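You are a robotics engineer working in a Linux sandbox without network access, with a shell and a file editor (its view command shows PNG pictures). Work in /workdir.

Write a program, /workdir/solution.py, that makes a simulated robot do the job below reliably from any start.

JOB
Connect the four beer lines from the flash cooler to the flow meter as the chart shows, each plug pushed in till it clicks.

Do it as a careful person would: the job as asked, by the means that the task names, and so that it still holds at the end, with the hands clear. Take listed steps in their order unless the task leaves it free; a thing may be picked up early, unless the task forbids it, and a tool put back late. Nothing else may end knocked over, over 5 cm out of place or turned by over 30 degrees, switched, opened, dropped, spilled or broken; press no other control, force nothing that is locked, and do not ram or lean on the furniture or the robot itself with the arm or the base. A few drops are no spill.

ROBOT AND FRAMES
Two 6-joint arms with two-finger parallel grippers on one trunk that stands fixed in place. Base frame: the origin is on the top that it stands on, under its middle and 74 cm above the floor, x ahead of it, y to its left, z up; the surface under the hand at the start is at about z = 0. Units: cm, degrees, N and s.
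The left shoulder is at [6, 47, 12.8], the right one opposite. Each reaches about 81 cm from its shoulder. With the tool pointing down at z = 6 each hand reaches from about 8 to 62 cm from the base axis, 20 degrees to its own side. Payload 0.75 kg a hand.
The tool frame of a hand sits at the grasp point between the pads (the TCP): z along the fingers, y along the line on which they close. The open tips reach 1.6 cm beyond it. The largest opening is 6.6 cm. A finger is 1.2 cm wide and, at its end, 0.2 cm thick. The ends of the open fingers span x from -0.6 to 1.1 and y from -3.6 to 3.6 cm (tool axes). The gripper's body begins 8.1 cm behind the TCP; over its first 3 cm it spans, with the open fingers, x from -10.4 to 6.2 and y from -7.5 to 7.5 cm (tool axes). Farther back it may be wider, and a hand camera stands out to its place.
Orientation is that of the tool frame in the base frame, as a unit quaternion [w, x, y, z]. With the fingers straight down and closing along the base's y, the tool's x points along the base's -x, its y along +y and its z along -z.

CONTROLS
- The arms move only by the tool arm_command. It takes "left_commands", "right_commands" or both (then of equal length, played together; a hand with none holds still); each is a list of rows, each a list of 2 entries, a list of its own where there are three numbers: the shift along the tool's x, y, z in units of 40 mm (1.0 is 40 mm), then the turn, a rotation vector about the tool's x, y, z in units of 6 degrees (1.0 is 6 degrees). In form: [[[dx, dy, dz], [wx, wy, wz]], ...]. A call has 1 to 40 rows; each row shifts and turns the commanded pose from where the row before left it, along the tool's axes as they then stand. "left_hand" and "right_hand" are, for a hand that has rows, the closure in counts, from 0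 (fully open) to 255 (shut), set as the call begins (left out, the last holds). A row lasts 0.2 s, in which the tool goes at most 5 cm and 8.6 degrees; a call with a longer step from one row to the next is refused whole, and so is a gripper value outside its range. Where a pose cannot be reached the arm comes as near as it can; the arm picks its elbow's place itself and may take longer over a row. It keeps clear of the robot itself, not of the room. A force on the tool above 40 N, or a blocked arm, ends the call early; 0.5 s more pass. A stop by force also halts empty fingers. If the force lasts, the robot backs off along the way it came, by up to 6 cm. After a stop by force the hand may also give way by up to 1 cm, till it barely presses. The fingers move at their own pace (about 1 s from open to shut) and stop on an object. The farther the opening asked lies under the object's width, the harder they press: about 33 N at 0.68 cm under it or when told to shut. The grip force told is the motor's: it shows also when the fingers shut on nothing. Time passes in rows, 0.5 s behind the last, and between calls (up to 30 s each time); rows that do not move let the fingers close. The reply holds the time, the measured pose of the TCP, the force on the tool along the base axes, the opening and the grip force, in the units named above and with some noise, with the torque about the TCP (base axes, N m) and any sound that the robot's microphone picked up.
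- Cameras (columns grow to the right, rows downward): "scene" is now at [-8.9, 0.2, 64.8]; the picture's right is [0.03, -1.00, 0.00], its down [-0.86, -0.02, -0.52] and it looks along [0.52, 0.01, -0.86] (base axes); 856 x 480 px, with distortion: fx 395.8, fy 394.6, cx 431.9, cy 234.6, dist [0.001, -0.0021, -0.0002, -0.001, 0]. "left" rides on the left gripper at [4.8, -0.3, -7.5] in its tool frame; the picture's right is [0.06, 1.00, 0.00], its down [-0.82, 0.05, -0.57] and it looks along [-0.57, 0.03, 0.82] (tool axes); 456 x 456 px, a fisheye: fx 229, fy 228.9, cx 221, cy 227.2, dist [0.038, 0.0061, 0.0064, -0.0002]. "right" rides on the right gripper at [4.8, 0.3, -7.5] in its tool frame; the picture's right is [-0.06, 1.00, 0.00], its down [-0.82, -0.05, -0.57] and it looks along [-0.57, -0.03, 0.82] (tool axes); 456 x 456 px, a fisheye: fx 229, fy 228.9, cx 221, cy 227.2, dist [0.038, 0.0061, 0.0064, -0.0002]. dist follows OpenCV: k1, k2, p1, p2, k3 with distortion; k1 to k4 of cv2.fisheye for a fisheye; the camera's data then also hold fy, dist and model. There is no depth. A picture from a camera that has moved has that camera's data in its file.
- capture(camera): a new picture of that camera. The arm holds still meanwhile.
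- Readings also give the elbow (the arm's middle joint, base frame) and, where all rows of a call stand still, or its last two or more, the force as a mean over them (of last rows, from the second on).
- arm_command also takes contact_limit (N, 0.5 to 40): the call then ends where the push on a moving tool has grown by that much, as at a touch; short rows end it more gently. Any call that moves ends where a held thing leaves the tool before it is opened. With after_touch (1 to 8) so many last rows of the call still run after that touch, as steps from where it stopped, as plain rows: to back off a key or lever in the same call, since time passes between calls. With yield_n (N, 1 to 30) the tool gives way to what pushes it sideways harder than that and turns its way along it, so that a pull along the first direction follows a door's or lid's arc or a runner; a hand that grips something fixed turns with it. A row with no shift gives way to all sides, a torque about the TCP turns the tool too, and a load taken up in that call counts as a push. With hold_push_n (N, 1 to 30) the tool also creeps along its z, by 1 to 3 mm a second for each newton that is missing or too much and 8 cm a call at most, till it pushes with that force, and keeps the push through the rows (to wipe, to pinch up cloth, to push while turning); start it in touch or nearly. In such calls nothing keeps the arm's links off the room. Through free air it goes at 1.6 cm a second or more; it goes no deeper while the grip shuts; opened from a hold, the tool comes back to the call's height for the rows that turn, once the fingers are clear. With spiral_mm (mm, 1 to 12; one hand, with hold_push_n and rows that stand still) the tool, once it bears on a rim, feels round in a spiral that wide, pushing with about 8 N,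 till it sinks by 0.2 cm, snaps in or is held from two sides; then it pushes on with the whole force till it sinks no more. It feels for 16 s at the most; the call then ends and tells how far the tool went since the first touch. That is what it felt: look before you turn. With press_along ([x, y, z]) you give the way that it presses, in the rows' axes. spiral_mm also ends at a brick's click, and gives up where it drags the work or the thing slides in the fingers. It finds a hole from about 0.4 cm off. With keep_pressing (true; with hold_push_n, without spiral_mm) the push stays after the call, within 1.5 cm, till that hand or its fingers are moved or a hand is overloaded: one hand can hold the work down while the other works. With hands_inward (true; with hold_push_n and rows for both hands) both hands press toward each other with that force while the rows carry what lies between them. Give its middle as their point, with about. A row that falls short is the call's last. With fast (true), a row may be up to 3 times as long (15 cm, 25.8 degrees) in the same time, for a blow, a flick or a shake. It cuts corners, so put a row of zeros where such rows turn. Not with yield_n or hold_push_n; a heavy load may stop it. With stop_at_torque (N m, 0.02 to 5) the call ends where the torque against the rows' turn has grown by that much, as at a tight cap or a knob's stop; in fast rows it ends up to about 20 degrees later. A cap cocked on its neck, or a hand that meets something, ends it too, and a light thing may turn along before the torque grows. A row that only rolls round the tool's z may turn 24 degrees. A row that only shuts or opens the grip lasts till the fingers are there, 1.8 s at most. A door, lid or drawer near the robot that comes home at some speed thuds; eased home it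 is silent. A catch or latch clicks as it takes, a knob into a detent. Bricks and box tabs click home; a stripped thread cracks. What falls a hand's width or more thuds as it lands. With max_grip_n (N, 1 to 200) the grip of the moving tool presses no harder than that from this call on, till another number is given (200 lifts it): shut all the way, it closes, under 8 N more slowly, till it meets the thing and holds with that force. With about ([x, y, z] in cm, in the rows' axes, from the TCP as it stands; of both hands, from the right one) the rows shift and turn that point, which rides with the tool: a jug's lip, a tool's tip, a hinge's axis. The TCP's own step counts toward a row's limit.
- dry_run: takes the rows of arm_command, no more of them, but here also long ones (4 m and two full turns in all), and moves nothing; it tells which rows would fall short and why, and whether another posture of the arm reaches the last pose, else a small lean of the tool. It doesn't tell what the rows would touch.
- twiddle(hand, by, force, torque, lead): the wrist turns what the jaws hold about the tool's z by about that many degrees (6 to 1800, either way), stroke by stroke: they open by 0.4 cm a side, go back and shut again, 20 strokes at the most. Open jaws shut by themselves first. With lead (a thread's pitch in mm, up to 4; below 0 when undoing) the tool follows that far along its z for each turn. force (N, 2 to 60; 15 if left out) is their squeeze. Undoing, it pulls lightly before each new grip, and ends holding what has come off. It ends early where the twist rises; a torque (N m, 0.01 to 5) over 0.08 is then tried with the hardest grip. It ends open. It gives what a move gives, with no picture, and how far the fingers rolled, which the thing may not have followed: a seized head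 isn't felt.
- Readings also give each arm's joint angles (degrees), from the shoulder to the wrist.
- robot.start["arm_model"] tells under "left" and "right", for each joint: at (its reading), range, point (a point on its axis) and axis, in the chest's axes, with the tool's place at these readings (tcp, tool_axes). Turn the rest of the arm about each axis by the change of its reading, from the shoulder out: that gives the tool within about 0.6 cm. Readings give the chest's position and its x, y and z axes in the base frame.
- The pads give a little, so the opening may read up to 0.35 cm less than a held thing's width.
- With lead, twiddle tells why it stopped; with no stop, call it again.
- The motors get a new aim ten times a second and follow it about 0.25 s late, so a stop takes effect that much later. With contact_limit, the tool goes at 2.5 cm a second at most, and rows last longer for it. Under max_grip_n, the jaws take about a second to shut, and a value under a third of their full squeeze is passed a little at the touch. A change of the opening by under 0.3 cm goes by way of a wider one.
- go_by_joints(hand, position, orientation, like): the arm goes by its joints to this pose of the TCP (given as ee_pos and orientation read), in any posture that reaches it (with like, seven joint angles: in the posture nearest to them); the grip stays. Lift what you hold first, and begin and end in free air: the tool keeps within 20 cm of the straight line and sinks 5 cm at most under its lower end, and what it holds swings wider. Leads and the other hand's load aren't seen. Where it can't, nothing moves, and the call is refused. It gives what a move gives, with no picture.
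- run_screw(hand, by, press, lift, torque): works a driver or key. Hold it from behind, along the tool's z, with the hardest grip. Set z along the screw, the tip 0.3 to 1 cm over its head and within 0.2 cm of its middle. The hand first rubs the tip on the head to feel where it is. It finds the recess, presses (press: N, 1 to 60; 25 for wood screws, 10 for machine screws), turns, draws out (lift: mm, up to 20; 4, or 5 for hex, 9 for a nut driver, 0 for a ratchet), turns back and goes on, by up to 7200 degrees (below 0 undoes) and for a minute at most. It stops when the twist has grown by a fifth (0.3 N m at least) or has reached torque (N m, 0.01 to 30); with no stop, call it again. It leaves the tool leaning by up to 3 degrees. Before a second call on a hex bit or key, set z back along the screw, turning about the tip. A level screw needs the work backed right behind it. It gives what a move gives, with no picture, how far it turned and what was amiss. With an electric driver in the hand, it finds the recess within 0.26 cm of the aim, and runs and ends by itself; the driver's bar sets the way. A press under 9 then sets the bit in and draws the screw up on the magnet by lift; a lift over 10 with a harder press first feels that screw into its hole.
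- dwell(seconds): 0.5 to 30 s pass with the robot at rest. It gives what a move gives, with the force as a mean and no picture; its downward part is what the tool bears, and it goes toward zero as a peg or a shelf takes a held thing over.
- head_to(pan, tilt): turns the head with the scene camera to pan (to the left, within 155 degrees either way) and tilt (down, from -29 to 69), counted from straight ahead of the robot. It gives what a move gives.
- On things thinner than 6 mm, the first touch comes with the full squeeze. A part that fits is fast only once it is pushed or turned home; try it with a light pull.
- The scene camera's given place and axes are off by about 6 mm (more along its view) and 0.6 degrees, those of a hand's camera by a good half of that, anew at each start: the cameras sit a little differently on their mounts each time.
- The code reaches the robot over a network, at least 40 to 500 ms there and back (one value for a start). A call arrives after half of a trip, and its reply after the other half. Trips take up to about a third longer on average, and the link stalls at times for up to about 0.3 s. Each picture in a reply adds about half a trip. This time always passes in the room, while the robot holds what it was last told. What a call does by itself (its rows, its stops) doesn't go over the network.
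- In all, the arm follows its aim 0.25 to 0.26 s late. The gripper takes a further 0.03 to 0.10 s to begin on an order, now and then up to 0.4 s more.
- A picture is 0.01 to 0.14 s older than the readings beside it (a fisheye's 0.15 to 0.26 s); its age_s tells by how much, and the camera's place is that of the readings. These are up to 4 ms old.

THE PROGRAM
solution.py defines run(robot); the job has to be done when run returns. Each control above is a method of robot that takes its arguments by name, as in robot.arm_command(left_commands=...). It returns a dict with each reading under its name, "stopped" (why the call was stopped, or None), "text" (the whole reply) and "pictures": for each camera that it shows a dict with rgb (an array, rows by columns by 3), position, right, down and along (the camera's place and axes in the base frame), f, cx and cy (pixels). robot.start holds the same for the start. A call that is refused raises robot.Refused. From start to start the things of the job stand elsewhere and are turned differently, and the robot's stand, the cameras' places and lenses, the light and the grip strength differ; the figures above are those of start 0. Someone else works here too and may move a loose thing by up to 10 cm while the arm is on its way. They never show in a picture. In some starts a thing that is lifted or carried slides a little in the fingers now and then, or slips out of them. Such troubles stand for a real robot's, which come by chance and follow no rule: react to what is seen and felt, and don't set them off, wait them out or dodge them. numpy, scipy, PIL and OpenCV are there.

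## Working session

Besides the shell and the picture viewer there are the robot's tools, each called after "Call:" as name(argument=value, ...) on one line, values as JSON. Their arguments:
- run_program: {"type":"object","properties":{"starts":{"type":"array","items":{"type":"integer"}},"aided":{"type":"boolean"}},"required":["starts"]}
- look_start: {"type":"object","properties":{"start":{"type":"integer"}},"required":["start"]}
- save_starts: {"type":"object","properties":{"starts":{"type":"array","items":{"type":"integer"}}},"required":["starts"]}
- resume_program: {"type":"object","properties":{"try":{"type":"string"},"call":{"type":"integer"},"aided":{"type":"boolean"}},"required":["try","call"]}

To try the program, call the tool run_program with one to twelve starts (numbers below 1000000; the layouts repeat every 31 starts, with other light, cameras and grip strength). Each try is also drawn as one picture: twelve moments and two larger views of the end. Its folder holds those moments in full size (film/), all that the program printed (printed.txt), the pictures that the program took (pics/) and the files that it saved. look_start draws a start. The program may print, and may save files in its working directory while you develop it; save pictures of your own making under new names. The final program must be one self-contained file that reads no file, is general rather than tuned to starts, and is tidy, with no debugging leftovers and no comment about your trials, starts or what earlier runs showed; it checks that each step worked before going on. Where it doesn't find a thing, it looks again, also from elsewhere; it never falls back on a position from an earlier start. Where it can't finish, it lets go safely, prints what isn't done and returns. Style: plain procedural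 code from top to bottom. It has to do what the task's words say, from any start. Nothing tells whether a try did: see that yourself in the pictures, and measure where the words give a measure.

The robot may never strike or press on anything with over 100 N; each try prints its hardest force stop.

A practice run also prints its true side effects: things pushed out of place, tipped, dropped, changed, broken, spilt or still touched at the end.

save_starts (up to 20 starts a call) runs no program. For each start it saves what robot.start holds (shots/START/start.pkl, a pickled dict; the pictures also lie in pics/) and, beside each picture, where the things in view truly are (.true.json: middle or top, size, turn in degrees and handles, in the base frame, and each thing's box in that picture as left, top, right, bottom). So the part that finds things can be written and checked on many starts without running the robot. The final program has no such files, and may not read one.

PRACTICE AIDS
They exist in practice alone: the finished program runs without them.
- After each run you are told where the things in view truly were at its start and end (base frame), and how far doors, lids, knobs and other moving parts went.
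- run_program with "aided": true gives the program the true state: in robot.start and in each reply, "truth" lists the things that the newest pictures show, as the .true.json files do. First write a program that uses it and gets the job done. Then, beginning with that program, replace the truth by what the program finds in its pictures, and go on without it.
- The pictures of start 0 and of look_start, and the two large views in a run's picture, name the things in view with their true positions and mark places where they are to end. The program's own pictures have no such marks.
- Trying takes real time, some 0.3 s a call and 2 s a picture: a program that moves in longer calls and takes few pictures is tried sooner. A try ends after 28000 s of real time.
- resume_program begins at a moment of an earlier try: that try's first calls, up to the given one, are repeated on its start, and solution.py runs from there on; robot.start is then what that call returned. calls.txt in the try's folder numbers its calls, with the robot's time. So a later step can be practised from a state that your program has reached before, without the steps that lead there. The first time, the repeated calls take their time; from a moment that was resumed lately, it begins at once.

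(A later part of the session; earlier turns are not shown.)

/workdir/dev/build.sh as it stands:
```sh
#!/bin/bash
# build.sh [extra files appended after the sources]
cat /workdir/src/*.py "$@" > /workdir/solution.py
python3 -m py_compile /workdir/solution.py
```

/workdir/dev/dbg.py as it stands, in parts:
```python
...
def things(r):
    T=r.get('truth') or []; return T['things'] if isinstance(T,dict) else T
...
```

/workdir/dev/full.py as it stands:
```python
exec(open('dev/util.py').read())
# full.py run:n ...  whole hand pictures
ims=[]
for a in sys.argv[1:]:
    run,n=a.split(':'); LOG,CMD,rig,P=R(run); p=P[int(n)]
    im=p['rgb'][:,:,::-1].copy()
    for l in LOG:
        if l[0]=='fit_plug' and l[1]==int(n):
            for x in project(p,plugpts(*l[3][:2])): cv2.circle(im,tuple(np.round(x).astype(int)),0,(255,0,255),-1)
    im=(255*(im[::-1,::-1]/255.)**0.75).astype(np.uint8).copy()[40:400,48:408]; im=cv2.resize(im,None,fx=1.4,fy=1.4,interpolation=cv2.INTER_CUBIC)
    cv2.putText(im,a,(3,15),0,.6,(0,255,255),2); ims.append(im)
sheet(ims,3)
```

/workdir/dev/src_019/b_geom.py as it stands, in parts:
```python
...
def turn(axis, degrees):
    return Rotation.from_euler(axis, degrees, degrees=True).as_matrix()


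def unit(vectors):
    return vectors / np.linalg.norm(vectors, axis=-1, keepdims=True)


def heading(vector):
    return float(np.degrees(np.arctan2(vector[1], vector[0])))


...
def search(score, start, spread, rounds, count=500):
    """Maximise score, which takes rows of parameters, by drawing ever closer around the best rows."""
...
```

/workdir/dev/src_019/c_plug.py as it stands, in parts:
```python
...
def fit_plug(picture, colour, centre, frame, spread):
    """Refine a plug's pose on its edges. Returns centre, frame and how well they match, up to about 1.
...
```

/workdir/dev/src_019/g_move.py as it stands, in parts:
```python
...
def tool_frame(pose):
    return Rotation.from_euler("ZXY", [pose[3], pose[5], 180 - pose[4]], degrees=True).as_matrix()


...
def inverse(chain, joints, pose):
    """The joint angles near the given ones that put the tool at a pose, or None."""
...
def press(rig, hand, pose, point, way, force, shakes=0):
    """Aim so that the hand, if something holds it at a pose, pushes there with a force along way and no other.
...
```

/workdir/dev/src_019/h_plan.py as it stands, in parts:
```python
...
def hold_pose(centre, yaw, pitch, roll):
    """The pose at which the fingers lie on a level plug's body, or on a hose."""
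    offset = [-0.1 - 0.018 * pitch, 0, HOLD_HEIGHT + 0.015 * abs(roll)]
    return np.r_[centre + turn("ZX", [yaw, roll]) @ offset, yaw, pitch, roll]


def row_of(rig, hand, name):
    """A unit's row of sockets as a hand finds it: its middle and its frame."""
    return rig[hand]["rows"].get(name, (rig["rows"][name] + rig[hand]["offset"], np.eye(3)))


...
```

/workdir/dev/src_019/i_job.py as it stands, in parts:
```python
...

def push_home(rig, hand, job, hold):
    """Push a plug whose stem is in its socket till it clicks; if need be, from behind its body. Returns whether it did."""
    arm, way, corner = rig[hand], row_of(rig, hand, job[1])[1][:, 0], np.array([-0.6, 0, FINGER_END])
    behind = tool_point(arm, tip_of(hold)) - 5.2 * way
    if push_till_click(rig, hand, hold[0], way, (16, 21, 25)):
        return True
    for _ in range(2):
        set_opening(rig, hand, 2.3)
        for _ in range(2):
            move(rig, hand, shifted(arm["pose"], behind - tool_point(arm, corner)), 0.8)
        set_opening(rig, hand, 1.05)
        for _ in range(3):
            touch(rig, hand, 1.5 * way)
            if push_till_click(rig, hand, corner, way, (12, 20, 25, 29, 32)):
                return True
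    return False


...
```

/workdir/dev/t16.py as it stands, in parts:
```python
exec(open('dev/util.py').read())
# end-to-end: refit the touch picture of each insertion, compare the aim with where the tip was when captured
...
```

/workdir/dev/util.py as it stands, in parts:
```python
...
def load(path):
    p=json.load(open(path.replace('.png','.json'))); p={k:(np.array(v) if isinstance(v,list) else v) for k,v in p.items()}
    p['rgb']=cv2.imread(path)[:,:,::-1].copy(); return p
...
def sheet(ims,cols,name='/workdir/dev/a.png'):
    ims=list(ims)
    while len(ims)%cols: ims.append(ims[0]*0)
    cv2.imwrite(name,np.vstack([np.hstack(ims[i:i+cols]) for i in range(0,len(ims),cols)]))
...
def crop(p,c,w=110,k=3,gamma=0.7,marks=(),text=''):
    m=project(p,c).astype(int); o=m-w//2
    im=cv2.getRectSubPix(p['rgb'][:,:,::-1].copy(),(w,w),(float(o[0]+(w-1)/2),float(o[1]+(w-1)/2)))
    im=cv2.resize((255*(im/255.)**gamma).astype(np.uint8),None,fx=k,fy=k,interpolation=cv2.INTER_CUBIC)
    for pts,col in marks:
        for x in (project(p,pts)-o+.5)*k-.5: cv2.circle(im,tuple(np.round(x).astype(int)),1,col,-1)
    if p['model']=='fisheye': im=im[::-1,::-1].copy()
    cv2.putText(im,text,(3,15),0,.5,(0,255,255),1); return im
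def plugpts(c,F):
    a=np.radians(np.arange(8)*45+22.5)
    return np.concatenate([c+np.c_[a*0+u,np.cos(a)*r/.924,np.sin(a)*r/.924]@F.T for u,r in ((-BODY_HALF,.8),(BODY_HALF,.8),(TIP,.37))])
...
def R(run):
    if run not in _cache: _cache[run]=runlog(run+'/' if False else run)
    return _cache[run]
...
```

Call:
resume_program(try="019_start51", call=86, aided=true)

```text
start 51: the program ran to its end; ended at 233 s after 38 calls; force stops 0; side effects: yellow line b is still touched; picture: runs/020_start51/film.png
truly, at the start (base frame, cm): yellow beer line middle [24.4, 5.0, 0.7]; yellow line plug middle [-1.7, 5.5, 0.8], turned 111.0 degrees; yellow line plug middle [40.9, -14.0, 0.8], turned -170.0 degrees; red beer line middle [21.8, 21.3, 0.4]; red line plug middle [25.8, 50.1, 0.8], turned 4.0 degrees; red line plug middle [17.4, -7.6, 0.8], turned 1.0 degrees; blue beer line middle [35.2, 20.5, 0.4]; blue line plug middle [32.2, 49.5, 0.8], turned 17.0 degrees; blue line plug middle [37.8, -8.6, 0.8], turned 87.0 degrees; white beer line middle [40.4, 20.8, 0.4]; white line plug middle [40.0, 49.5, 0.8], turned 23.0 degrees; white line plug middle [43.3, -7.5, 0.8], turned 38.0 degrees; yellow price slat middle [38.0, -36.5, 2.9], turned -90.0 degrees; blue name slat middle [31.5, -33.0, 2.9], turned -90.0 degrees; yellow name slat middle [26.0, -33.0, 2.9], turned -90.0 degrees; red name slat middle [20.5, -33.0, 2.9], turned -90.0 degrees
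truly, at the end (base frame, cm): 
[42.96  6.09  5.38  3.55 21.16 24.37] []
16 [42.98  6.37  5.36  4.1  20.97 24.99] [-20.7  -5.1   0.7] False []
20 [43.04  6.61  5.11  4.41 20.81 24.94] [-24.3  -9.4  -0.9] False [] ['clock: 191.4']
25 [43.41  7.    4.2   4.74 20.5  24.53] [2.2 3.3 0. ] False [] ['clock: 194.1', 'stops so far: 1', 'stopped in row 6 (right hand): the arm was blocked; the commanded pose is now the measured one']
30 [45.36  9.46  4.48  6.38 19.69 24.73] [-15.6 -12.1   3.6] False [[-2.2, 5.3, 0.8], [45.8, 10.0, 4.0]] ['clock: 197.4', 'stops so far: 1']
dwell [45.36  9.46  4.48  6.35 19.57 24.74] [-17.2 -12.3   2.9]
pull 0 [45.36  9.46  4.48  6.14 19.53 24.9 ] [-7.3 -2.6  5.3] 1.46 [[-2.2, 5.3, 0.8], [45.8, 10.0, 4.0]] []
pull 1 [45.37  9.53  4.26  6.27 19.94 25.11] [-2.7  4.1  4.6] 1.45 [[-2.2, 5.3, 0.8], [45.8, 10.1, 3.8]] []
pull 2 [45.38  9.45  3.82  6.32 20.18 25.09] [ 3.2 10.7  1.2] 1.45 [[-2.2, 5.3, 0.8], [45.9, 10.0, 3.3]] []
pull 3 [45.2   9.29  3.51  6.3  20.17 24.98] [ 2.4 10.8 -0.3] 1.45 [[-2.2, 5.3, 0.8], [45.7, 9.8, 3.0]] []
pull 4 [45.14  9.21  3.51  6.5  20.47 25.07] [ 5.7 14.2 -1.2] 1.45 [[-2.2, 5.3, 0.8], [45.6, 9.7, 3.0]] []
pull 5 [45.    9.14  3.56  6.55 20.6  25.17] [ 6.5 14.3 -1.3] 1.46 [[-2.2, 5.3, 0.8], [45.5, 9.7, 3.1]] []
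pull 6 [44.86  9.09  3.65  6.41 20.56 25.08] [ 6.7 15.5 -1.2] 1.48 [[-2.2, 5.3, 0.8], [45.4, 9.6, 3.2]] []
pull 7 [44.71  9.05  3.71  6.44 20.69 25.07] [ 7.  14.1 -0.5] 1.48 [[-2.2, 5.3, 0.8], [45.2, 9.6, 3.2]] []
pull 8 [44.41  9.04  3.72  6.44 20.69 25.07] [ 6.9 15.  -1.3] 1.48 [[-2.2, 5.3, 0.8], [44.9, 9.6, 3.2]] []
pull 9 [44.09  9.03  3.72  6.39 20.91 25.18] [ 6.5 14.7 -1.7] 1.48 [[-2.2, 5.3, 0.8], [44.6, 9.6, 3.2]] []
pull 10 [43.77  8.95  3.84  6.5  20.84 25.19] [ 6.7 14.  -1.1] 1.48 [[-2.2, 5.3, 0.8], [44.3, 9.5, 3.3]] []
pull 11 [43.34  8.53  3.41  5.93 20.15 24.33] [ 2.9  6.1 -1.2] 1.47 [[-2.2, 5.3, 0.8], [43.9, 9.1, 2.8]] []
pull 12 [43.35  8.2   3.03  5.42 19.88 23.83] [ 4.2  6.2 -1.3] 1.47 [[-2.2, 5.3, 0.8], [43.9, 8.8, 2.4]] []
pull 13 [43.34  7.99  3.02  5.11 19.93 23.99] [ 4.3  7.3 -1.5] 1.47 [] []
```

```bash
cd /workdir; cat > dev/t20.py <<'E'
exec(open('dev/util.py').read())
import re
for d in sorted(glob.glob('runs/%s*/log.pkl'%sys.argv[1])):
    LOG,CMD,rig=pickle.load(open(d,'rb')); C={c['n']:c for c in CMD}
    snaps={int(l.split()[0]) for l in open(d.replace('.pkl','.txt')) if 'snap' in l}
    cur=''
    for l in LOG:
        if l[0]=='press' and l[2][-1]>=12 and l[1] in C:
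            c=C[l[1]]; ch=rig[c['hand']]['chain']; j=inverse(ch,c['joints'],c['aim'])
            if not cur: cur='%s %d %s (%.0f,%.0f) %.0f/%.0f:'%(d[-10:-8],l[1],c['hand'][0],*c['pose'][:2],*c['pose'][4:])
            if len(cur)<150: cur+=' %d[%.1fcm %.1f° F%.0f,%.0f]%s%s'%(l[2][-1],np.linalg.norm((c['aim']-c['pose'])[:3]),(j-c['joints'])[0],*c['F'][:2],'S' if c['stopped'] else '','*' if l[1] in snaps else '')
        if l[0]=='push_home' and cur: print(cur); cur=''
E
python3 dev/t20.py 019
```

```text
33 61 l (43,6) 22/-1: 12[4.7cm -4.3° F-15,3] 16[5.9cm -5.4° F-21,5] 21[7.3cm -6.5° F-21,0]*
33 106 l (45,-8) 33/-24: 16[8.3cm -6.6° F-26,12] 21[11.1cm -8.9° F-3,4]S 25[13.3cm -10.6° F-3,3]S 12[3.6cm -2.9° F-15,10] 20[7.9cm -6.4° F-22,9] 25[10.7cm -8.7° F-0,-0]S
33 212 l (42,32) 50/0: 12[1.9cm -2.3° F-9,-2] 16[2.3cm -2.9° F-17,-0] 21[2.9cm -3.5° F-19,-2] 25[3.4cm -3.9° F-17,-4] 12[1.8cm -2.1° F-14,1]*
33 267 l (43,26) 45/0: 12[2.3cm -2.6° F-11,-2] 16[2.8cm -3.5° F-17,-1] 21[3.4cm -4.0° F-22,-2]*
33 339 l (43,37) 44/1: 16[2.1cm -2.4° F-19,-0] 21[2.5cm -2.8° F-17,-2] 25[2.8cm -3.1° F-16,-4]*
33 383 r (45,-5) 22/1: 16[5.5cm -4.9° F-19,-5]*
33 472 l (44,20) 44/-0: 12[2.8cm -3.2° F-11,-2] 16[3.5cm -4.1° F-16,-0] 21[4.3cm -4.9° F-21,-2]*
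33 517 l (44,1) 33/-0: 12[5.4cm -4.9° F-12,2] 16[7.1cm -6.3° F-20,5] 21[9.2cm -8.2° F1,0]S 25[10.9cm -9.6° F1,0]S 12[4.4cm -4.0° F-15,4] 20[7.5cm -6.8° F-20,2]
35 124 r (50,-6) 22/0: 16[6.1cm -5.1° F-23,-6]*
35 193 l (48,34) 44/12: 16[1.8cm -1.7° F-26,3] 21[2.2cm -2.0° F-28,2] 25[2.3cm -2.0° F-22,1] 12[1.6cm -1.5° F-23,3] 20[2.1cm -2.0° F-33,3]*
35 246 l (48,29) 44/0: 16[2.2cm -2.4° F-22,2] 21[2.7cm -2.9° F-20,1] 25[2.8cm -3.0° F-16,-2]*
35 291 l (48,40) 45/12: 16[1.5cm -1.1° F-16,-0] 21[1.8cm -1.0° F-14,0] 25[2.1cm -1.1° F-16,-0] 12[1.1cm -0.5° F-18,2]*
35 342 l (50,10) 33/-1: 16[4.5cm -4.1° F-22,4]*
35 384 r (50,-0) 34/1: 16[7.0cm -5.8° F-20,-5]*
35 428 l (48,23) 45/-0: 16[2.5cm -2.7° F-15,2]*
35 470 l (50,5) 22/-1: 16[5.8cm -4.9° F-25,8]*
36 60 l (50,10) 22/-1: 16[5.0cm -4.3° F-21,3]*
36 102 l (49,29) 45/1: 16[2.1cm -2.3° F-22,2]*
36 145 l (50,-1) 44/1: 16[6.9cm -5.8° F-20,6]*
36 188 r (50,-5) 22/-0: 16[5.9cm -5.0° F-24,-8]*
36 230 l (50,23) 45/-1: 16[2.7cm -2.7° F-19,1]*
36 308 l (49,34) 44/12: 12[1.5cm -1.4° F-8,0] 16[1.8cm -1.7° F-20,1] 21[2.2cm -2.1° F-20,1] 25[2.5cm -2.2° F-16,-2] 12[1.6cm -1.5° F-17,2]*
36 386 r (50,5) 22/24: 16[8.1cm -6.4° F-27,-12]*
36 429 l (50,39) 45/12: 16[1.6cm -1.1° F-19,0] 21[1.7cm -1.0° F-15,-0]*
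41 178 r (50,1) 22/12: 16[7.1cm -5.6° F-19,-4]*
41 221 l (49,26) 48/-0: 12[2.4cm -2.5° F-11,-1] 16[3.0cm -3.3° F-16,-1] 21[3.7cm -3.8° F-15,-4]*
41 266 l (50,15) 45/0: 16[4.3cm -4.4° F-15,-0]*
41 309 l (50,20) 45/-0: 16[3.6cm -3.7° F-15,-1]*
41 352 l (50,31) 44/-1: 16[2.3cm -2.4° F-15,-2]*
41 395 l (50,-4) 45/-13: 16[8.2cm -6.6° F-17,2]*
41 437 r (50,-10) 22/1: 16[4.9cm -4.3° F-20,-4]*
41 526 r (50,-15) 23/1: 16[4.0cm -3.6° F-21,-4]*
48 86 r (45,6) 22/12: 16[8.0cm -6.4° F-20,-8]*
48 129 l (44,30) 45/0: 16[2.1cm -2.4° F-14,1] 21[2.5cm -2.9° F-14,-2]*
48 172 r (44,-11) 22/0: 16[4.6cm -4.3° F-20,-4]*
48 215 l (44,24) 45/1: 16[2.5cm -3.1° F-16,1] 21[3.2cm -3.6° F-19,-1]*
48 261 l (44,19) 45/1: 16[3.1cm -3.7° F-15,2]*
48 303 r (45,-5) 22/1: 16[5.7cm -5.1° F-19,-3]*
48 345 l (45,-0) 22/-0: 16[6.8cm -5.6° F-22,8]*
48 431 l (44,35) 44/0: 16[1.8cm -1.8° F-15,0] 21[2.2cm -2.0° F-16,-1]*
51 87 r (44,5) 22/24: 16[8.0cm -6.6° F-22,-8] 21[10.2cm -8.3° F-1,-4]S 25[11.9cm -9.8° F-2,-3]S 12[1.4cm -1.1° F-6,-5] 20[5.0cm -4.2° F-11,-3] 25[7.3cm -6.1° F-18,-3]
51 182 r (45,-5) 22/1: 16[5.6cm -5.1° F-20,-6] 21[7.2cm -6.4° F-28,-8]*
51 252 r (45,-11) 22/0: 16[4.5cm -4.3° F-23,-7]*
51 295 l (44,20) 45/0: 16[3.2cm -3.6° F-15,-1]*
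51 338 l (45,31) 45/0: 16[2.1cm -2.3° F-15,-2]*
51 380 l (44,36) 44/0: 16[1.8cm -1.8° F-20,1] 21[2.2cm -2.4° F-15,-2] 25[2.5cm -2.6° F-22,-2]*
51 424 l (45,0) 22/-0: 16[6.9cm -5.8° F-23,9]*
51 600 l (45,6) 22/-0: 16[5.8cm -5.2° F-21,3]*
51 669 l (44,25) 44/1: 16[2.6cm -3.1° F-16,0] 21[3.3cm -3.8° F-16,-1]*
58 115 r (50,-0) 33/1: 16[7.0cm -5.7° F-15,-2]*
58 166 l (49,19) 44/0: 16[3.3cm -3.4° F-16,1] 21[4.3cm -4.4° F-20,0]*
58 209 r (50,-16) 22/0: 16[4.0cm -3.8° F-23,-4]*
58 252 l (49,24) 45/-1: 16[2.7cm -3.0° F-16,-0]*
58 295 r (50,-11) 21/0: 16[5.2cm -4.5° F-24,-7]*
58 337 l (49,30) 44/-0: 16[2.2cm -2.3° F-16,0] 21[2.6cm -2.6° F-19,-2]*
58 380 r (50,-5) 22/0: 16[6.1cm -5.2° F-19,-4]*
58 422 l (49,13) 44/1: 16[4.3cm -4.4° F-19,2] 21[5.4cm -5.3° F-20,-1]*
59 61 l (45,24) 44/-0: 16[2.4cm -2.5° F-16,1] 21[3.0cm -3.2° F-20,-0]*
59 105 r (46,5) 22/12: 16[8.2cm -6.6° F-21,-7]*
59 148 r (45,-12) 22/0: 16[4.8cm -4.6° F-19,-2]*
59 193 l (45,30) 45/1: 16[2.0cm -2.3° F-16,1] 21[2.4cm -2.8° F-15,-1]*
59 239 r (45,-6) 22/0: 16[5.9cm -5.3° F-22,-4]*
59 282 l (45,19) 44/1: 16[3.0cm -3.5° F-15,3]*
59 385 l (45,35) 43/13: 16[1.5cm -1.3° F-15,3]*
59 427 l (45,0) 33/-1: 16[6.4cm -5.5° F-17,3]*
59 622 l (44,24) 44/1: 16[2.3cm -2.5° F-15,2]*
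```

```bash
cd /workdir; cat > dev/expB.py <<'E'

_push=push_home
def push_home(rig,hand,job,hold):
    ok=_push(rig,hand,job,hold); robot=rig['robot']; arm=rig[hand]; way=row_of(rig,hand,job[1])[1][:,0]
    def truth():
        T=things(robot.capture(camera='scene'))+things(robot.capture(camera=hand))
        return [t['centre'] for t in T if t['name']==job[0]+' line plug' and t['centre'][2]>2]
    print('clicked',ok,arm['pose'],arm['force'],truth())
    at=arm['pose']
    for f in (3,6,10,14,18,22,26,30,35):
        press(rig,hand,at,hold[0],-way,f); print('pull',f,arm['pose'],arm['force'],arm['width'],truth())
        if (at-arm['pose'])[0]>3: break
    raise KeyError
E
dev/build.sh dev/dbg.py dev/expB.py
```

```text
(no output)
```

Call:
run_program(starts=[28], aided=true)

```text
start 28: the program ran to its end; ended at 199 s after 115 calls; force stops 0; side effects: yellow line a is still touched; picture: runs/021_start28/film.png
truly, at the start (base frame, cm): 
truly, at the end (base frame, cm): yellow beer line middle [24.3, 26.6, 1.7]; yellow line plug middle [42.4, 22.3, 4.3], turned 94.0 degrees; yellow line plug middle [29.6, 14.1, 1.4], turned 68.0 degrees; red beer line middle [15.4, 12.0, 0.4]; red line plug middle [13.0, 40.6, 0.8], turned 17.0 degrees; red line plug middle [13.6, -17.1, 0.8], turned 5.0 degrees; blue beer line middle [23.4, 10.7, 0.4]; blue line plug middle [17.1, 38.5, 0.8], turned 47.0 degrees; blue line plug middle [25.6, -18.3, 0.8], turned 15.0 degrees; white beer line middle [29.2, 12.7, 0.5]; white line plug middle [19.3, 40.2, 0.8], turned -77.0 degrees; white line plug middle [36.6, -15.6, 0.8], turned -116.0 degrees; yellow name slat middle [26.0, -33.0, 2.9], turned -90.0 degrees; red name slat middle [20.5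, -33.0, 2.9], turned -90.0 degrees; blue name slat middle [31.5, -33.0, 2.9], turned -90.0 degrees; name slat rest middle [26.0, -33.0, 0.8], turned -90.0 degrees
clicked True [44.33 24.31  6.67 -3.7  44.56  0.03] [ 1.9 -1.7 -3.4] [[45.6, 24.8, 5.0], [45.6, 24.8, 5.0]]
pull 3 [44.33 24.32  6.66 -3.83 44.55  0.33] [11.4 -3.7 -5.5] 1.47 [[45.6, 24.8, 5.0], [45.6, 24.8, 5.0]]
pull 6 [44.32 24.34  6.67 -3.91 44.56  0.12] [13.4 -3.4 -4.2] 1.47 [[45.6, 24.8, 5.0], [45.6, 24.8, 5.0]]
pull 10 [44.2  24.36  6.65 -3.96 44.45  0.01] [14.8 -3.3 -1.1] 1.47 [[45.5, 24.8, 5.0], [45.5, 24.8, 5.0]]
pull 14 [44.01 24.34  6.63 -3.6  44.31 -0.02] [13.5 -1.6 -1. ] 1.48 [[45.3, 24.8, 5.0], [45.3, 24.8, 5.0]]
pull 18 [43.55 24.24  6.46 -3.56 43.83  0.07] [7.  2.7 3.4] 1.47 [[44.8, 24.7, 4.9], [44.8, 24.7, 4.9]]
pull 22 [43.28 24.27  6.36 -3.75 43.59 -0.11] [7.2 4.  4.5] 1.45 [[44.6, 24.7, 4.8], [44.5, 24.7, 4.8]]
pull 26 [42.87 24.21  6.13 -4.04 43.44 -0.24] [4.6 5.5 4.8] 1.46 [[44.1, 24.7, 4.7], [44.1, 24.7, 4.7]]
pull 30 [41.1  21.91  5.79 -7.3  42.69 -0.72] [-0.4 -0.7  0.5] 1.46 [[42.4, 22.3, 4.4], [42.4, 22.3, 4.3]]
Traceback (most recent call last):
  File "solution.py", line 1370, in run
    try: _run(Spy(robot))
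         ~~~~^^^^^^^^^^^^
  File "solution.py", line 1287, in run
    connect_lines(rig)
    ~~~~~~~~~~~~~^^^^^
  File "solution.py", line 1280, in connect_lines
    rig["setbacks"][job] = 0 if carry_out(rig, job, plan) else rig["setbacks"][job] + 1
                                ~~~~~~~~~^^^^^^^^^^^^^^^^
  File "solution.py", line 1336, in g
    r=f(*a,**k); t=note(a,r) if note else short(r)
  File "solution.py", line 1206, in carry_out
    rig["plugged"][job] = push_home(rig, hand, job, hold)
                          ~~~~~~~~~^^^^^^^^^^^^^^^^^^^^^^
  File "solution.py", line 1386, in push_home
    raise KeyError
KeyError
DONE 0 of 8 after 115 calls
```

```bash
cd /workdir; tail -24 runs/021_start28/log.txt | cut -c1-170; grep -c "" runs/021_start28/log.txt; grep "next_step\|!!" runs/021_start28/log.txt | cut -c1-220
```

```text
  79  163 bring_tip off [-0.02  0.02  0.  ]
  80  165 bring_tip off [ 0.08 -0.29  0.1 ]
  81  166 bring_tip off [ 0.04 -0.03  0.11]
  82  167 bring_tip off [ 0.02  0.09 -0.02]
  83  168 press f 0 off [-0.15 -0.03 -0.11] F [-3.9  3.   0.1] w 1.52 tcp [42.68 24.15  6.54 -2.83 44.56  0.04]
  84  170 press f 3 off [-0.19  0.04 -0.16] F [-3.7  0.7 -0.7] w 1.51 tcp [42.9  24.24  6.51 -3.19 44.3   0.06]
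  85  171 press f 6 off [-0.17  0.05 -0.18] F [-7.1  2.4 -1.3] w 1.51 tcp [43.13 24.24  6.49 -3.19 44.3   0.06]
  86  172 press f 9 off [ 0.11  0.1  -0.07] F [-7.4 -1.4 -2.5] w 1.50 tcp [43.63 24.29  6.58 -3.4  44.56  0.16]
  86  172 slide_in True off [ 1.1   0.08 -0.06]
  86  172 enter_socket ok
  87  175 press f 16 off [-0.02  0.01  0.01] F [-14.9   1.3  -0.1] w 1.49 tcp [44.06 24.28  6.59 -3.72 44.45  0.28]
  88  177 !! arm_command ['heard: snap']
  88  177 press f 21 off [0.23 0.03 0.09] F [-14.3   0.   -1.1] w 1.48 tcp [44.31 24.3   6.67 -3.72 44.55  0.29]
  89  179 push_till_click True
  89  179 push_home True
  92  181 press f 3 off [ 0.    0.01 -0.01] F [11.4 -3.7 -5.5] w 1.47 tcp [44.33 24.32  6.66 -3.83 44.55  0.33]
  95  183 press f 6 off [-0.01  0.03 -0.  ] F [13.4 -3.4 -4.2] w 1.47 tcp [44.32 24.34  6.67 -3.91 44.56  0.12]
  98  185 press f 10 off [-0.13  0.04 -0.02] F [14.8 -3.3 -1.1] w 1.47 tcp [44.2  24.36  6.65 -3.96 44.45  0.01]
 101  187 press f 14 off [-0.33  0.03 -0.05] F [13.5 -1.6 -1. ] w 1.48 tcp [44.01 24.34  6.63 -3.6  44.31 -0.02]
 104  189 press f 18 off [-0.8  -0.06 -0.23] F [7.  2.7 3.4] w 1.47 tcp [43.55 24.24  6.46 -3.56 43.83  0.07]
 107  192 press f 22 off [-1.08 -0.04 -0.33] F [7.2 4.  4.5] w 1.45 tcp [43.28 24.27  6.36 -3.75 43.59 -0.11]
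 110  195 !! arm_command ['heard: pop']
 110  195 press f 26 off [-1.49 -0.11 -0.57] F [4.6 5.5 4.8] w 1.46 tcp [42.87 24.21  6.13 -4.04 43.44 -0.24]
 113  198 press f 30 off [-3.29 -2.5  -0.93] F [-0.4 -0.7  0.5] w 1.46 tcp [41.1  21.91  5.79 -7.3  42.69 -0.72]
69
  25   44 next_step ========== ((yellow, meter), {kind: pull, hand: left, centre: [41.06 20.08  0.38], yaw: 70.00, score: 3.18}) grasp [40.74 19.22  1.58 70.   45.    0.  ] to [18.54 34.29  4.58 70.   45.    0.  ]
  51  107 next_step ========== ((yellow, cooler), {kind: plug in, hand: left, centre: [45.16 38.58  0.8 ], yaw: 20.00, score: 0.52}) grasp [ 44.22  38.48   2.13  20.    45.   -10.  ] to [36.19 24.32  9.73 -2.85 45.    0.
  88  177 !! arm_command ['heard: snap']
 110  195 !! arm_command ['heard: pop']
```

```bash
cd /workdir; awk '($1>=289 && $1<=345) || ($1>=492 && $1<=510)|| ($1>=558 && $1<=584)' runs/019_start59/log.txt | grep -v "bring_tip\|loose_plugs\|fit_plug" | cut -c1-170; python3 - <<'E'
import glob,re,numpy as np
np.set_printoptions(precision=2,suppress=True,linewidth=200)
H=[];D=[]
for f in sorted(glob.glob('/workdir/runs/019*/log.txt')):
    c=None;first=False
    for l in open(f):
        if 'next_step' in l and 'centre' in l:
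            c=np.array(re.search(r'centre: \[(.*?)\]',l)[1].split(),float); first=True; held=True
        if 'plug_on_table' in l and 'None' not in l and first:
            D.append(np.array(re.search(r'\(\[(.*?)\]',l)[1].split(),float)-c); first=False
        if 'held_plug' in l and 'None' not in l and held:
            H.append(np.array(re.search(r'offset \[(.*?)\]',l)[1].split(),float)); held=False
D=np.array(D);H=np.array(H)
print(np.percentile(D,[0,5,25,50,75,95,100],axis=0)); print(np.sort(np.linalg.norm(D[:,:2],axis=1))[-10:]); print(np.sort(H[:,2])); print(np.sort(H[:,0]))
E
```

```text
 289  528 next_step ========== ((yellow, cooler), {kind: plug in, hand: left, centre: [36.73 35.54  0.8 ], yaw: 60.00, score: 12.20}) grasp [36.27 34.75  2.   60.   45.  
 292  536 plug_on_table ([37.07 36.88  0.33], 56.97)
 294  538 plug_on_table ([37.92 37.62  0.11], 60.11)
 296  540 plug_on_table ([37.41 37.5   0.15], 58.34)
 297  542 aim_grasp ([37.41 37.5   0.15], [36.93 36.72  1.35 58.34 45.    0.  ])
 300  547 touch True at [37.13 36.62  2.2  58.3  44.83 -0.25]
 303  551 touch True at [37.1  36.72  2.22 58.47 45.21 -0.39]
 306  554 held_plug q 0.41 offset [ 1.5   0.11 -1.6 ] in-hand ypr[ 0.1 12.8 -0. ] w 1.40 tip [39.11 40.68  0.11]
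 306  554 pick_up ok
 312  567 held_plug q 0.41 offset [ 2.43  0.18 -1.85] in-hand ypr[ 0.1 14.9  0.2] w 1.36 tip [43.18 24.38  3.99]
 312  567 fit_socket [46.62 23.72  5.54]
 312  567 levelled 44.4 -> 53.5
 315  578 touch False at [42.84 23.67  6.51 -2.97 53.64 -0.04]
 316  579 press f 4 off [0.36 0.48 0.09] F [-1.7  0.7  0.2] w 1.35 tcp [43.2  24.07  6.59 -2.2  53.75 -0.04]
 317  582 touch True at [45.06 23.93  6.5  -2.1  53.75 -0.09]
 318  584 press f 4 off [ 0.03 -0.01 -0.03] F [-5.4  0.8 -0.5] w 1.34 tcp [45.09 23.93  6.47 -2.25 53.74  0.11]
 319  584 held_plug q 0.41 offset [ 2.42  0.18 -1.48] in-hand ypr[0.1 5.3 1.1] w 1.34 tip [50.5  23.9   4.72]
 319  584 fit_socket None
 321  587 levelled 53.5 -> 53.5
 324  595 touch False at [43.05 23.52  6.46 -2.92 53.49  0.06]
 325  596 press f 4 off [0.52 0.32 0.21] F [-1.5  1.4  1.1] w 1.36 tcp [43.56 23.81  6.65 -2.61 53.74  0.17]
 326  599 touch True at [44.94 23.52  6.61 -2.51 53.64  0.11]
 327  600 press f 4 off [ 0.03  0.06 -0.04] F [-10.6   1.6   1.2] w 1.36 tcp [44.97 23.6   6.56 -2.76 53.74  0.37]
 328  600 held_plug q 0.43 offset [ 2.24  0.17 -1.46] in-hand ypr[0.  5.6 3.2] w 1.36 tip [50.2  23.53  4.81]
 328  600 fit_socket None
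 330  605 levelled 53.5 -> 53.5
 333  612 touch False at [43.18 23.62  6.54 -3.02 53.39 -0.15]
 334  613 press f 4 off [0.33 0.33 0.09] F [-0.8  0.6  0.3] w 1.35 tcp [43.5  23.93  6.61 -2.72 53.65 -0.3 ]
 335  616 touch True at [45.15 23.8   6.51 -2.36 53.5  -0.35]
 336  617 press f 4 off [0.01 0.02 0.  ] F [-3.7  1.1 -0.5] w 1.29 tcp [45.16 23.83  6.51 -2.46 53.5  -0.3 ]
 337  617 held_plug q 0.45 offset [ 2.03  0.14 -1.51] in-hand ypr[0.1 6.8 7. ] w 1.29 tip [50.17 23.75  4.64]
 337  617 fit_socket None
 339  621 enter_socket None
 342  630 touch True at [28.18 23.85  3.11 -2.87 54.81  0.45]
 345  635 carry_out False
 492  902 next_step ========== ((yellow, cooler), {kind: plug in, hand: left, centre: [30.43 12.44  0.8 ], yaw: -50.00, score: 9.74}) grasp [ 29.66  12.98   2.13 -50.    
 495  910 plug_on_table ([30.55 12.06  1.26], -48.53)
 497  912 plug_on_table ([30.19 11.94  1.52], -49.37)
 497  912 aim_grasp ([30.19 11.94  1.52], [ 29.42  12.48   2.85 -49.37  45.    10.  ])
 500  918 touch True at [ 29.52  12.46   2.31 -49.25  45.46  10.18]
 503  923 touch True at [ 29.57  12.25   2.29 -49.34  46.19  10.17]
 506  926 held_plug q 0.48 offset [ 1.8  -0.02 -0.48] in-hand ypr[ 0.1  7.7 -0.8] w 1.48 tip [32.59  9.01  1.42]
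 506  926 pick_up FAILED w 1.48
 508  932 carry_out False
 558 1027 next_step ========== ((yellow, cooler), {kind: plug in, hand: left, centre: [25.03  9.14  0.8 ], yaw: -90.00, score: 12.20}) grasp [ 25.03  10.05   2.   -90.   
 561 1035 plug_on_table ([24.06  9.15  0.93], -96.56)
 563 1038 plug_on_table ([23.8   8.93  1.04], -97.12)
 563 1038 aim_grasp ([23.8   8.93  1.04], [ 23.91   9.83   2.24 -97.12  45.     0.  ])
 566 1044 touch True at [ 23.86   9.75   1.85 -97.33  45.22   0.33]
 569 1049 touch True at [ 23.88   9.66   1.84 -97.36  45.3    0.26]
 572 1052 held_plug q 0.40 offset [ 0.88 -0.01 -0.56] in-hand ypr[ -4.7 -25.2  -2.4] w 1.53 tip [23.1   6.36  2.62]
 572 1052 pick_up ok
 578 1069 held_plug q 0.55 offset [ 0.66  0.09 -0.49] in-hand ypr[ -3.8 -25.9  -5.2] w 1.49 tip [42.02 24.46  4.31]
 578 1069 fit_socket [46.52 23.51  5.51]
 578 1069 levelled None
 578 1069 enter_socket None
 580 1075 touch True at [38.87 24.71  2.12 -3.26 45.44 -0.37]
 583 1079 carry_out False
[[-1.28 -2.41 -1.  ]
 [-0.78 -1.32 -0.67]
 [-0.14 -0.71 -0.33]
 [ 0.2   0.18 -0.14]
 [ 0.64  0.76  0.04]
 [ 1.04  1.39  0.4 ]
 [ 1.22  1.75  0.72]]
[1.68 1.68 1.72 1.74 1.8  1.84 1.9  1.95 2.32 2.44]
[-2.   -1.95 -1.85 -1.79 -1.78 -1.74 -1.64 -1.62 -1.6  -1.58 -1.54 -1.54 -1.52 -1.51 -1.5  -1.5  -1.5  -1.48 -1.45 -1.43 -1.42 -1.39 -1.38 -1.37 -1.37 -1.36 -1.36 -1.36 -1.35 -1.34 -1.33 -1.33 -1.33
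 -1.33 -1.32 -1.32 -1.31 -1.31 -1.3  -1.3  -1.3  -1.28 -1.28 -1.28 -1.28 -1.28 -1.27 -1.27 -1.26 -1.25 -1.24 -1.22 -1.22 -1.22 -1.21 -1.19 -1.19 -1.19 -1.18 -1.18 -1.18 -1.17 -1.14 -1.14 -1.13 -1.11
 -0.97 -0.61 -0.56 -0.54 -0.48]
[-0.18  0.18  0.32  0.34  0.38  0.4   0.41  0.41  0.43  0.43  0.43  0.44  0.44  0.45  0.47  0.48  0.48  0.5   0.5   0.51  0.53  0.54  0.55  0.55  0.58  0.58  0.62  0.64  0.65  0.68  0.69  0.7   0.74
  0.75  0.75  0.79  0.81  0.83  0.86  0.88  0.88  0.89  0.94  0.96  0.99  0.99  1.03  1.04  1.05  1.06  1.07  1.1   1.1   1.1   1.15  1.15  1.19  1.22  1.25  1.27  1.3   1.34  1.35  1.38  1.4   1.5
  1.51  1.76  1.77  1.8   1.81]
```

```bash
cd /workdir; python3 dev/full.py 019_start59:292 019_start59:296 019_start59:306 019_start59:312 019_start59:319 019_start59:506
```

```text
(no output)
```

View /workdir/dev/a.png

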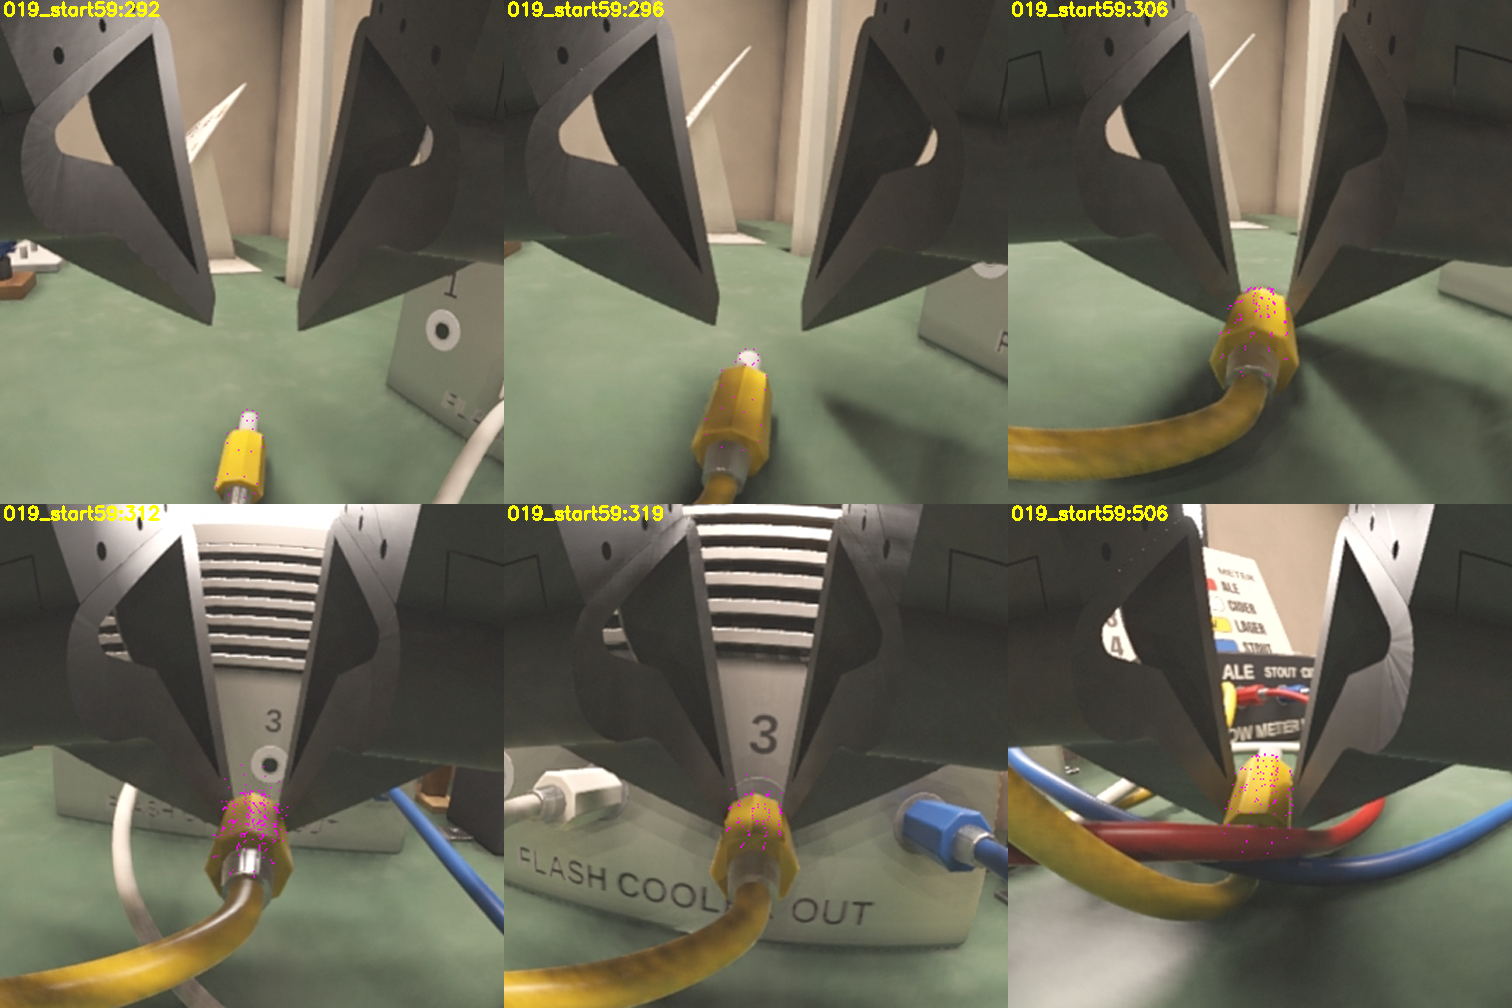

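```bash
cd /workdir; grep "fit_plug" runs/019_start59/log.txt | awk '$1>=292 && $1<=296'; cat > dev/t21.py <<'E'
exec(open('dev/util.py').read())
run='019_start59'; LOG,CMD,rig,P=R(run); ims=[]
for n in (292,294,296):
    p=P[n]; c,F,q=[l for l in LOG if l[0]=='fit_plug' and l[1]==n][-1][3]
    ray=unit(c-p['position']); res=[]
    for d in (-2,-1,0,1):
        t=time.time(); r=fit_plug(p,'yellow',c+d*ray,turn('z',heading(F[:,0])),[0.8,0.6,0.6,8,5,10]); res.append(r)
        print(n,d,r[0],Rotation.from_matrix(r[1]).as_euler('ZYX',degrees=True),round(r[2],2),round(time.time()-t,2))
    r=max(res,key=lambda r:r[2]); ims.append(crop(p,r[0],130,2.4,.7,[(plugpts(*r[:2]),(255,0,255))]))
for n in (306,312,319):
    p=P[n]; T=tool_frame(p['pose']); g=hold_pose(np.zeros(3),0,45,0); h=(tool_frame(g).T@-g[:3],tool_frame(g).T)
    c,F=p['pose'][:3]+T@h[0],T@h[1]; res=[]
    for s in (-2,-1,0,1):
        for d in (-18,0,18):
            r=fit_plug(p,'yellow',c+s*F[:,0],F@turn('y',d),[0.5,0.15,0.3,4,5,1.5]); res.append(r)
            if r[2]>.38: print(n,s,d,(r[0]-c)@F,Rotation.from_matrix(F.T@r[1]).as_euler('ZYX',degrees=True),round(r[2],2))
    r=max(res,key=lambda r:r[2]); ims.append(crop(p,r[0],130,2.4,.7,[(plugpts(*r[:2]),(255,0,255))]))
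sheet(ims,3)
E
python3 dev/t21.py
```

```text
 292  536 fit_plug ([37.07 36.88  0.33], ypr[57.  -7.3  0.4], 0.56)
 294  538 fit_plug ([37.92 37.62  0.11], ypr[60.1 -1.3 -0.1], 0.46)
 296  540 fit_plug ([37.41 37.5   0.15], ypr[58.3 -4.5  1.5], 0.42)
292 -2 [36.64 35.77  1.26] [59.61 -5.7  -6.52] 0.57 0.93
292 -1 [36.69 35.91  1.11] [ 59.31  -6.48 -12.2 ] 0.6 0.43
292 0 [37.1  36.93  0.27] [56.86 -7.6   0.05] 0.56 0.55
292 1 [37.37 37.43 -0.08] [58.41  1.39 -3.22] 0.53 0.63
294 -2 [36.6  35.59  1.09] [ 59.57  -4.97 -16.05] 0.61 0.56
294 -1 [37.77 37.39  0.12] [60.52 -4.29  2.9 ] 0.46 0.45
294 0 [37.98 37.73  0.04] [60.65 -1.63  1.38] 0.46 0.45
294 1 [38.09 37.88 -0.07] [60.61 -2.25  0.41] 0.46 0.53
296 -2 [36.54 35.62  1.1 ] [58.93 -5.28  6.32] 0.48 0.61
296 -1 [36.56 35.72  1.03] [ 58.54  -5.82 -16.86] 0.54 0.8
296 0 [37.4  37.48  0.17] [58.35 -4.38  1.37] 0.42 0.63
296 1 [37.5  37.67  0.03] [58.39 -5.31  0.17] 0.42 0.49
306 -2 -18 [-2.08  0.   -0.07] [ 0.49 -2.47  3.81] 0.46
306 -2 0 [-2.11  0.   -0.06] [ 0.42 -2.2   3.66] 0.46
306 -1 -18 [-1.92  0.01 -0.12] [ 0.42 -3.22  4.  ] 0.44
306 -1 0 [-2.05  0.   -0.08] [ 0.38 -2.38  3.45] 0.45
306 0 0 [ 0.29  0.11 -0.34] [ 0.06 12.49 -1.75] 0.4
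306 0 18 [ 0.58  0.1  -0.42] [-0.27 16.73 -0.83] 0.39
306 1 0 [ 0.98  0.12 -0.47] [ 0.04 13.28  0.22] 0.43
306 1 18 [ 1.01  0.11 -0.51] [-0.57 15.44 -0.4 ] 0.43
312 -2 -18 [-2.17 -0.   -0.05] [ 1.21 -2.39  1.92] 0.44
312 -2 0 [-2.24 -0.01 -0.02] [ 1.38 -1.93  3.28] 0.45
312 -1 -18 [-2.11  0.   -0.07] [ 1.22 -2.54  1.74] 0.44
312 -1 0 [-2.15 -0.   -0.05] [ 1.24 -2.14  2.06] 0.44
319 -2 -18 [-2.2  -0.03 -0.12] [ 2.42 -3.25  4.74] 0.44
319 -2 0 [-2.22 -0.03 -0.11] [ 2.4  -2.82  4.7 ] 0.44
319 -2 18 [-1.48  0.02 -0.03] [ 1.14 11.82 -0.65] 0.38
319 -1 0 [-1.03  0.03 -0.16] [1.92 9.04 2.74] 0.39
319 -1 18 [-1.01  0.01 -0.14] [ 1.19 11.92 -0.73] 0.4
319 0 0 [-0.25  0.13 -0.37] [ 0.8   8.12 -0.54] 0.4
319 1 0 [ 0.23  0.13 -0.49] [ 0.89  7.67 -0.22] 0.39
```

View /workdir/dev/a.png

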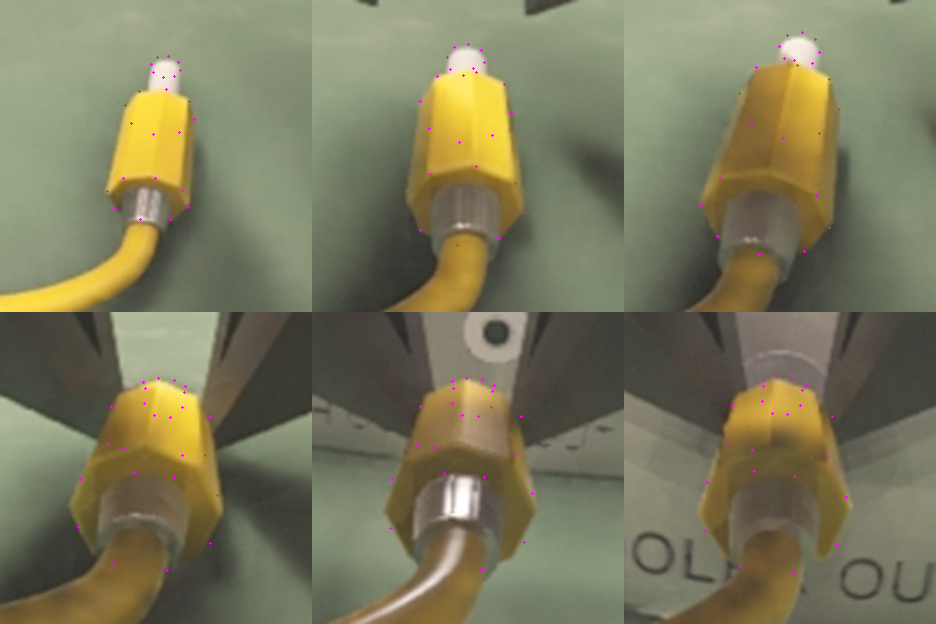

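```bash
cd /workdir; cat > dev/t22.py <<'E'
exec(open('dev/util.py').read())
rows=[]
for d in sorted(glob.glob('runs/%s*/log.pkl'%sys.argv[1])):
    LOG,CMD,rig=pickle.load(open(d,'rb')); last={}
    for c in CMD:
        p=last.get(c['hand']); last[c['hand']]=c
        if p is None or c['stopped']: continue
        s=c['pose'][:3]-p['pose'][:3]
        if np.linalg.norm(s)<2.5: continue
        u=unit(s); kind='up' if u[2]>.2 and c['w']>2 else 'down' if u[2]<-.2 and c['w']>2 else 'other'
        rows.append((kind,-(c['F']-p['F'])@u,np.linalg.norm(c['F']-p['F']),np.linalg.norm(c['F'])-np.linalg.norm(p['F']),np.linalg.norm(c['F'])))
for k in ('up','down','other'):
    a=np.array([r[1:] for r in rows if r[0]==k]); print(k,len(a)); print(np.percentile(a,[50,90,97,99,100],axis=0).T)
E
python3 dev/t22.py 019; grep -h "contact_limit\|as much as" -r runs/019_start36/calls.txt | head -3
```

```text
up 399
[[ 0.18  2.84  4.29  6.05  8.06]
 [ 2.66  5.33  8.61 12.26 25.14]
 [ 0.12  2.87  4.9   5.58  8.5 ]
 [ 2.64  5.64  7.52  8.4  14.18]]
down 325
[[ 1.74  4.23  5.66 15.91 21.53]
 [ 3.69  7.41  9.   18.64 23.99]
 [ 0.11  2.46  4.82 17.46 23.19]
 [ 2.17  4.48  6.83 20.17 26.67]]
other 507
[[ 1.12  4.73  6.78  7.92 18.6 ]
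 [ 3.09  7.12  9.45 12.02 27.35]
 [ 0.33  2.69  4.72  6.43 25.47]
 [ 2.91  5.64  6.77 11.72 28.6 ]]
```

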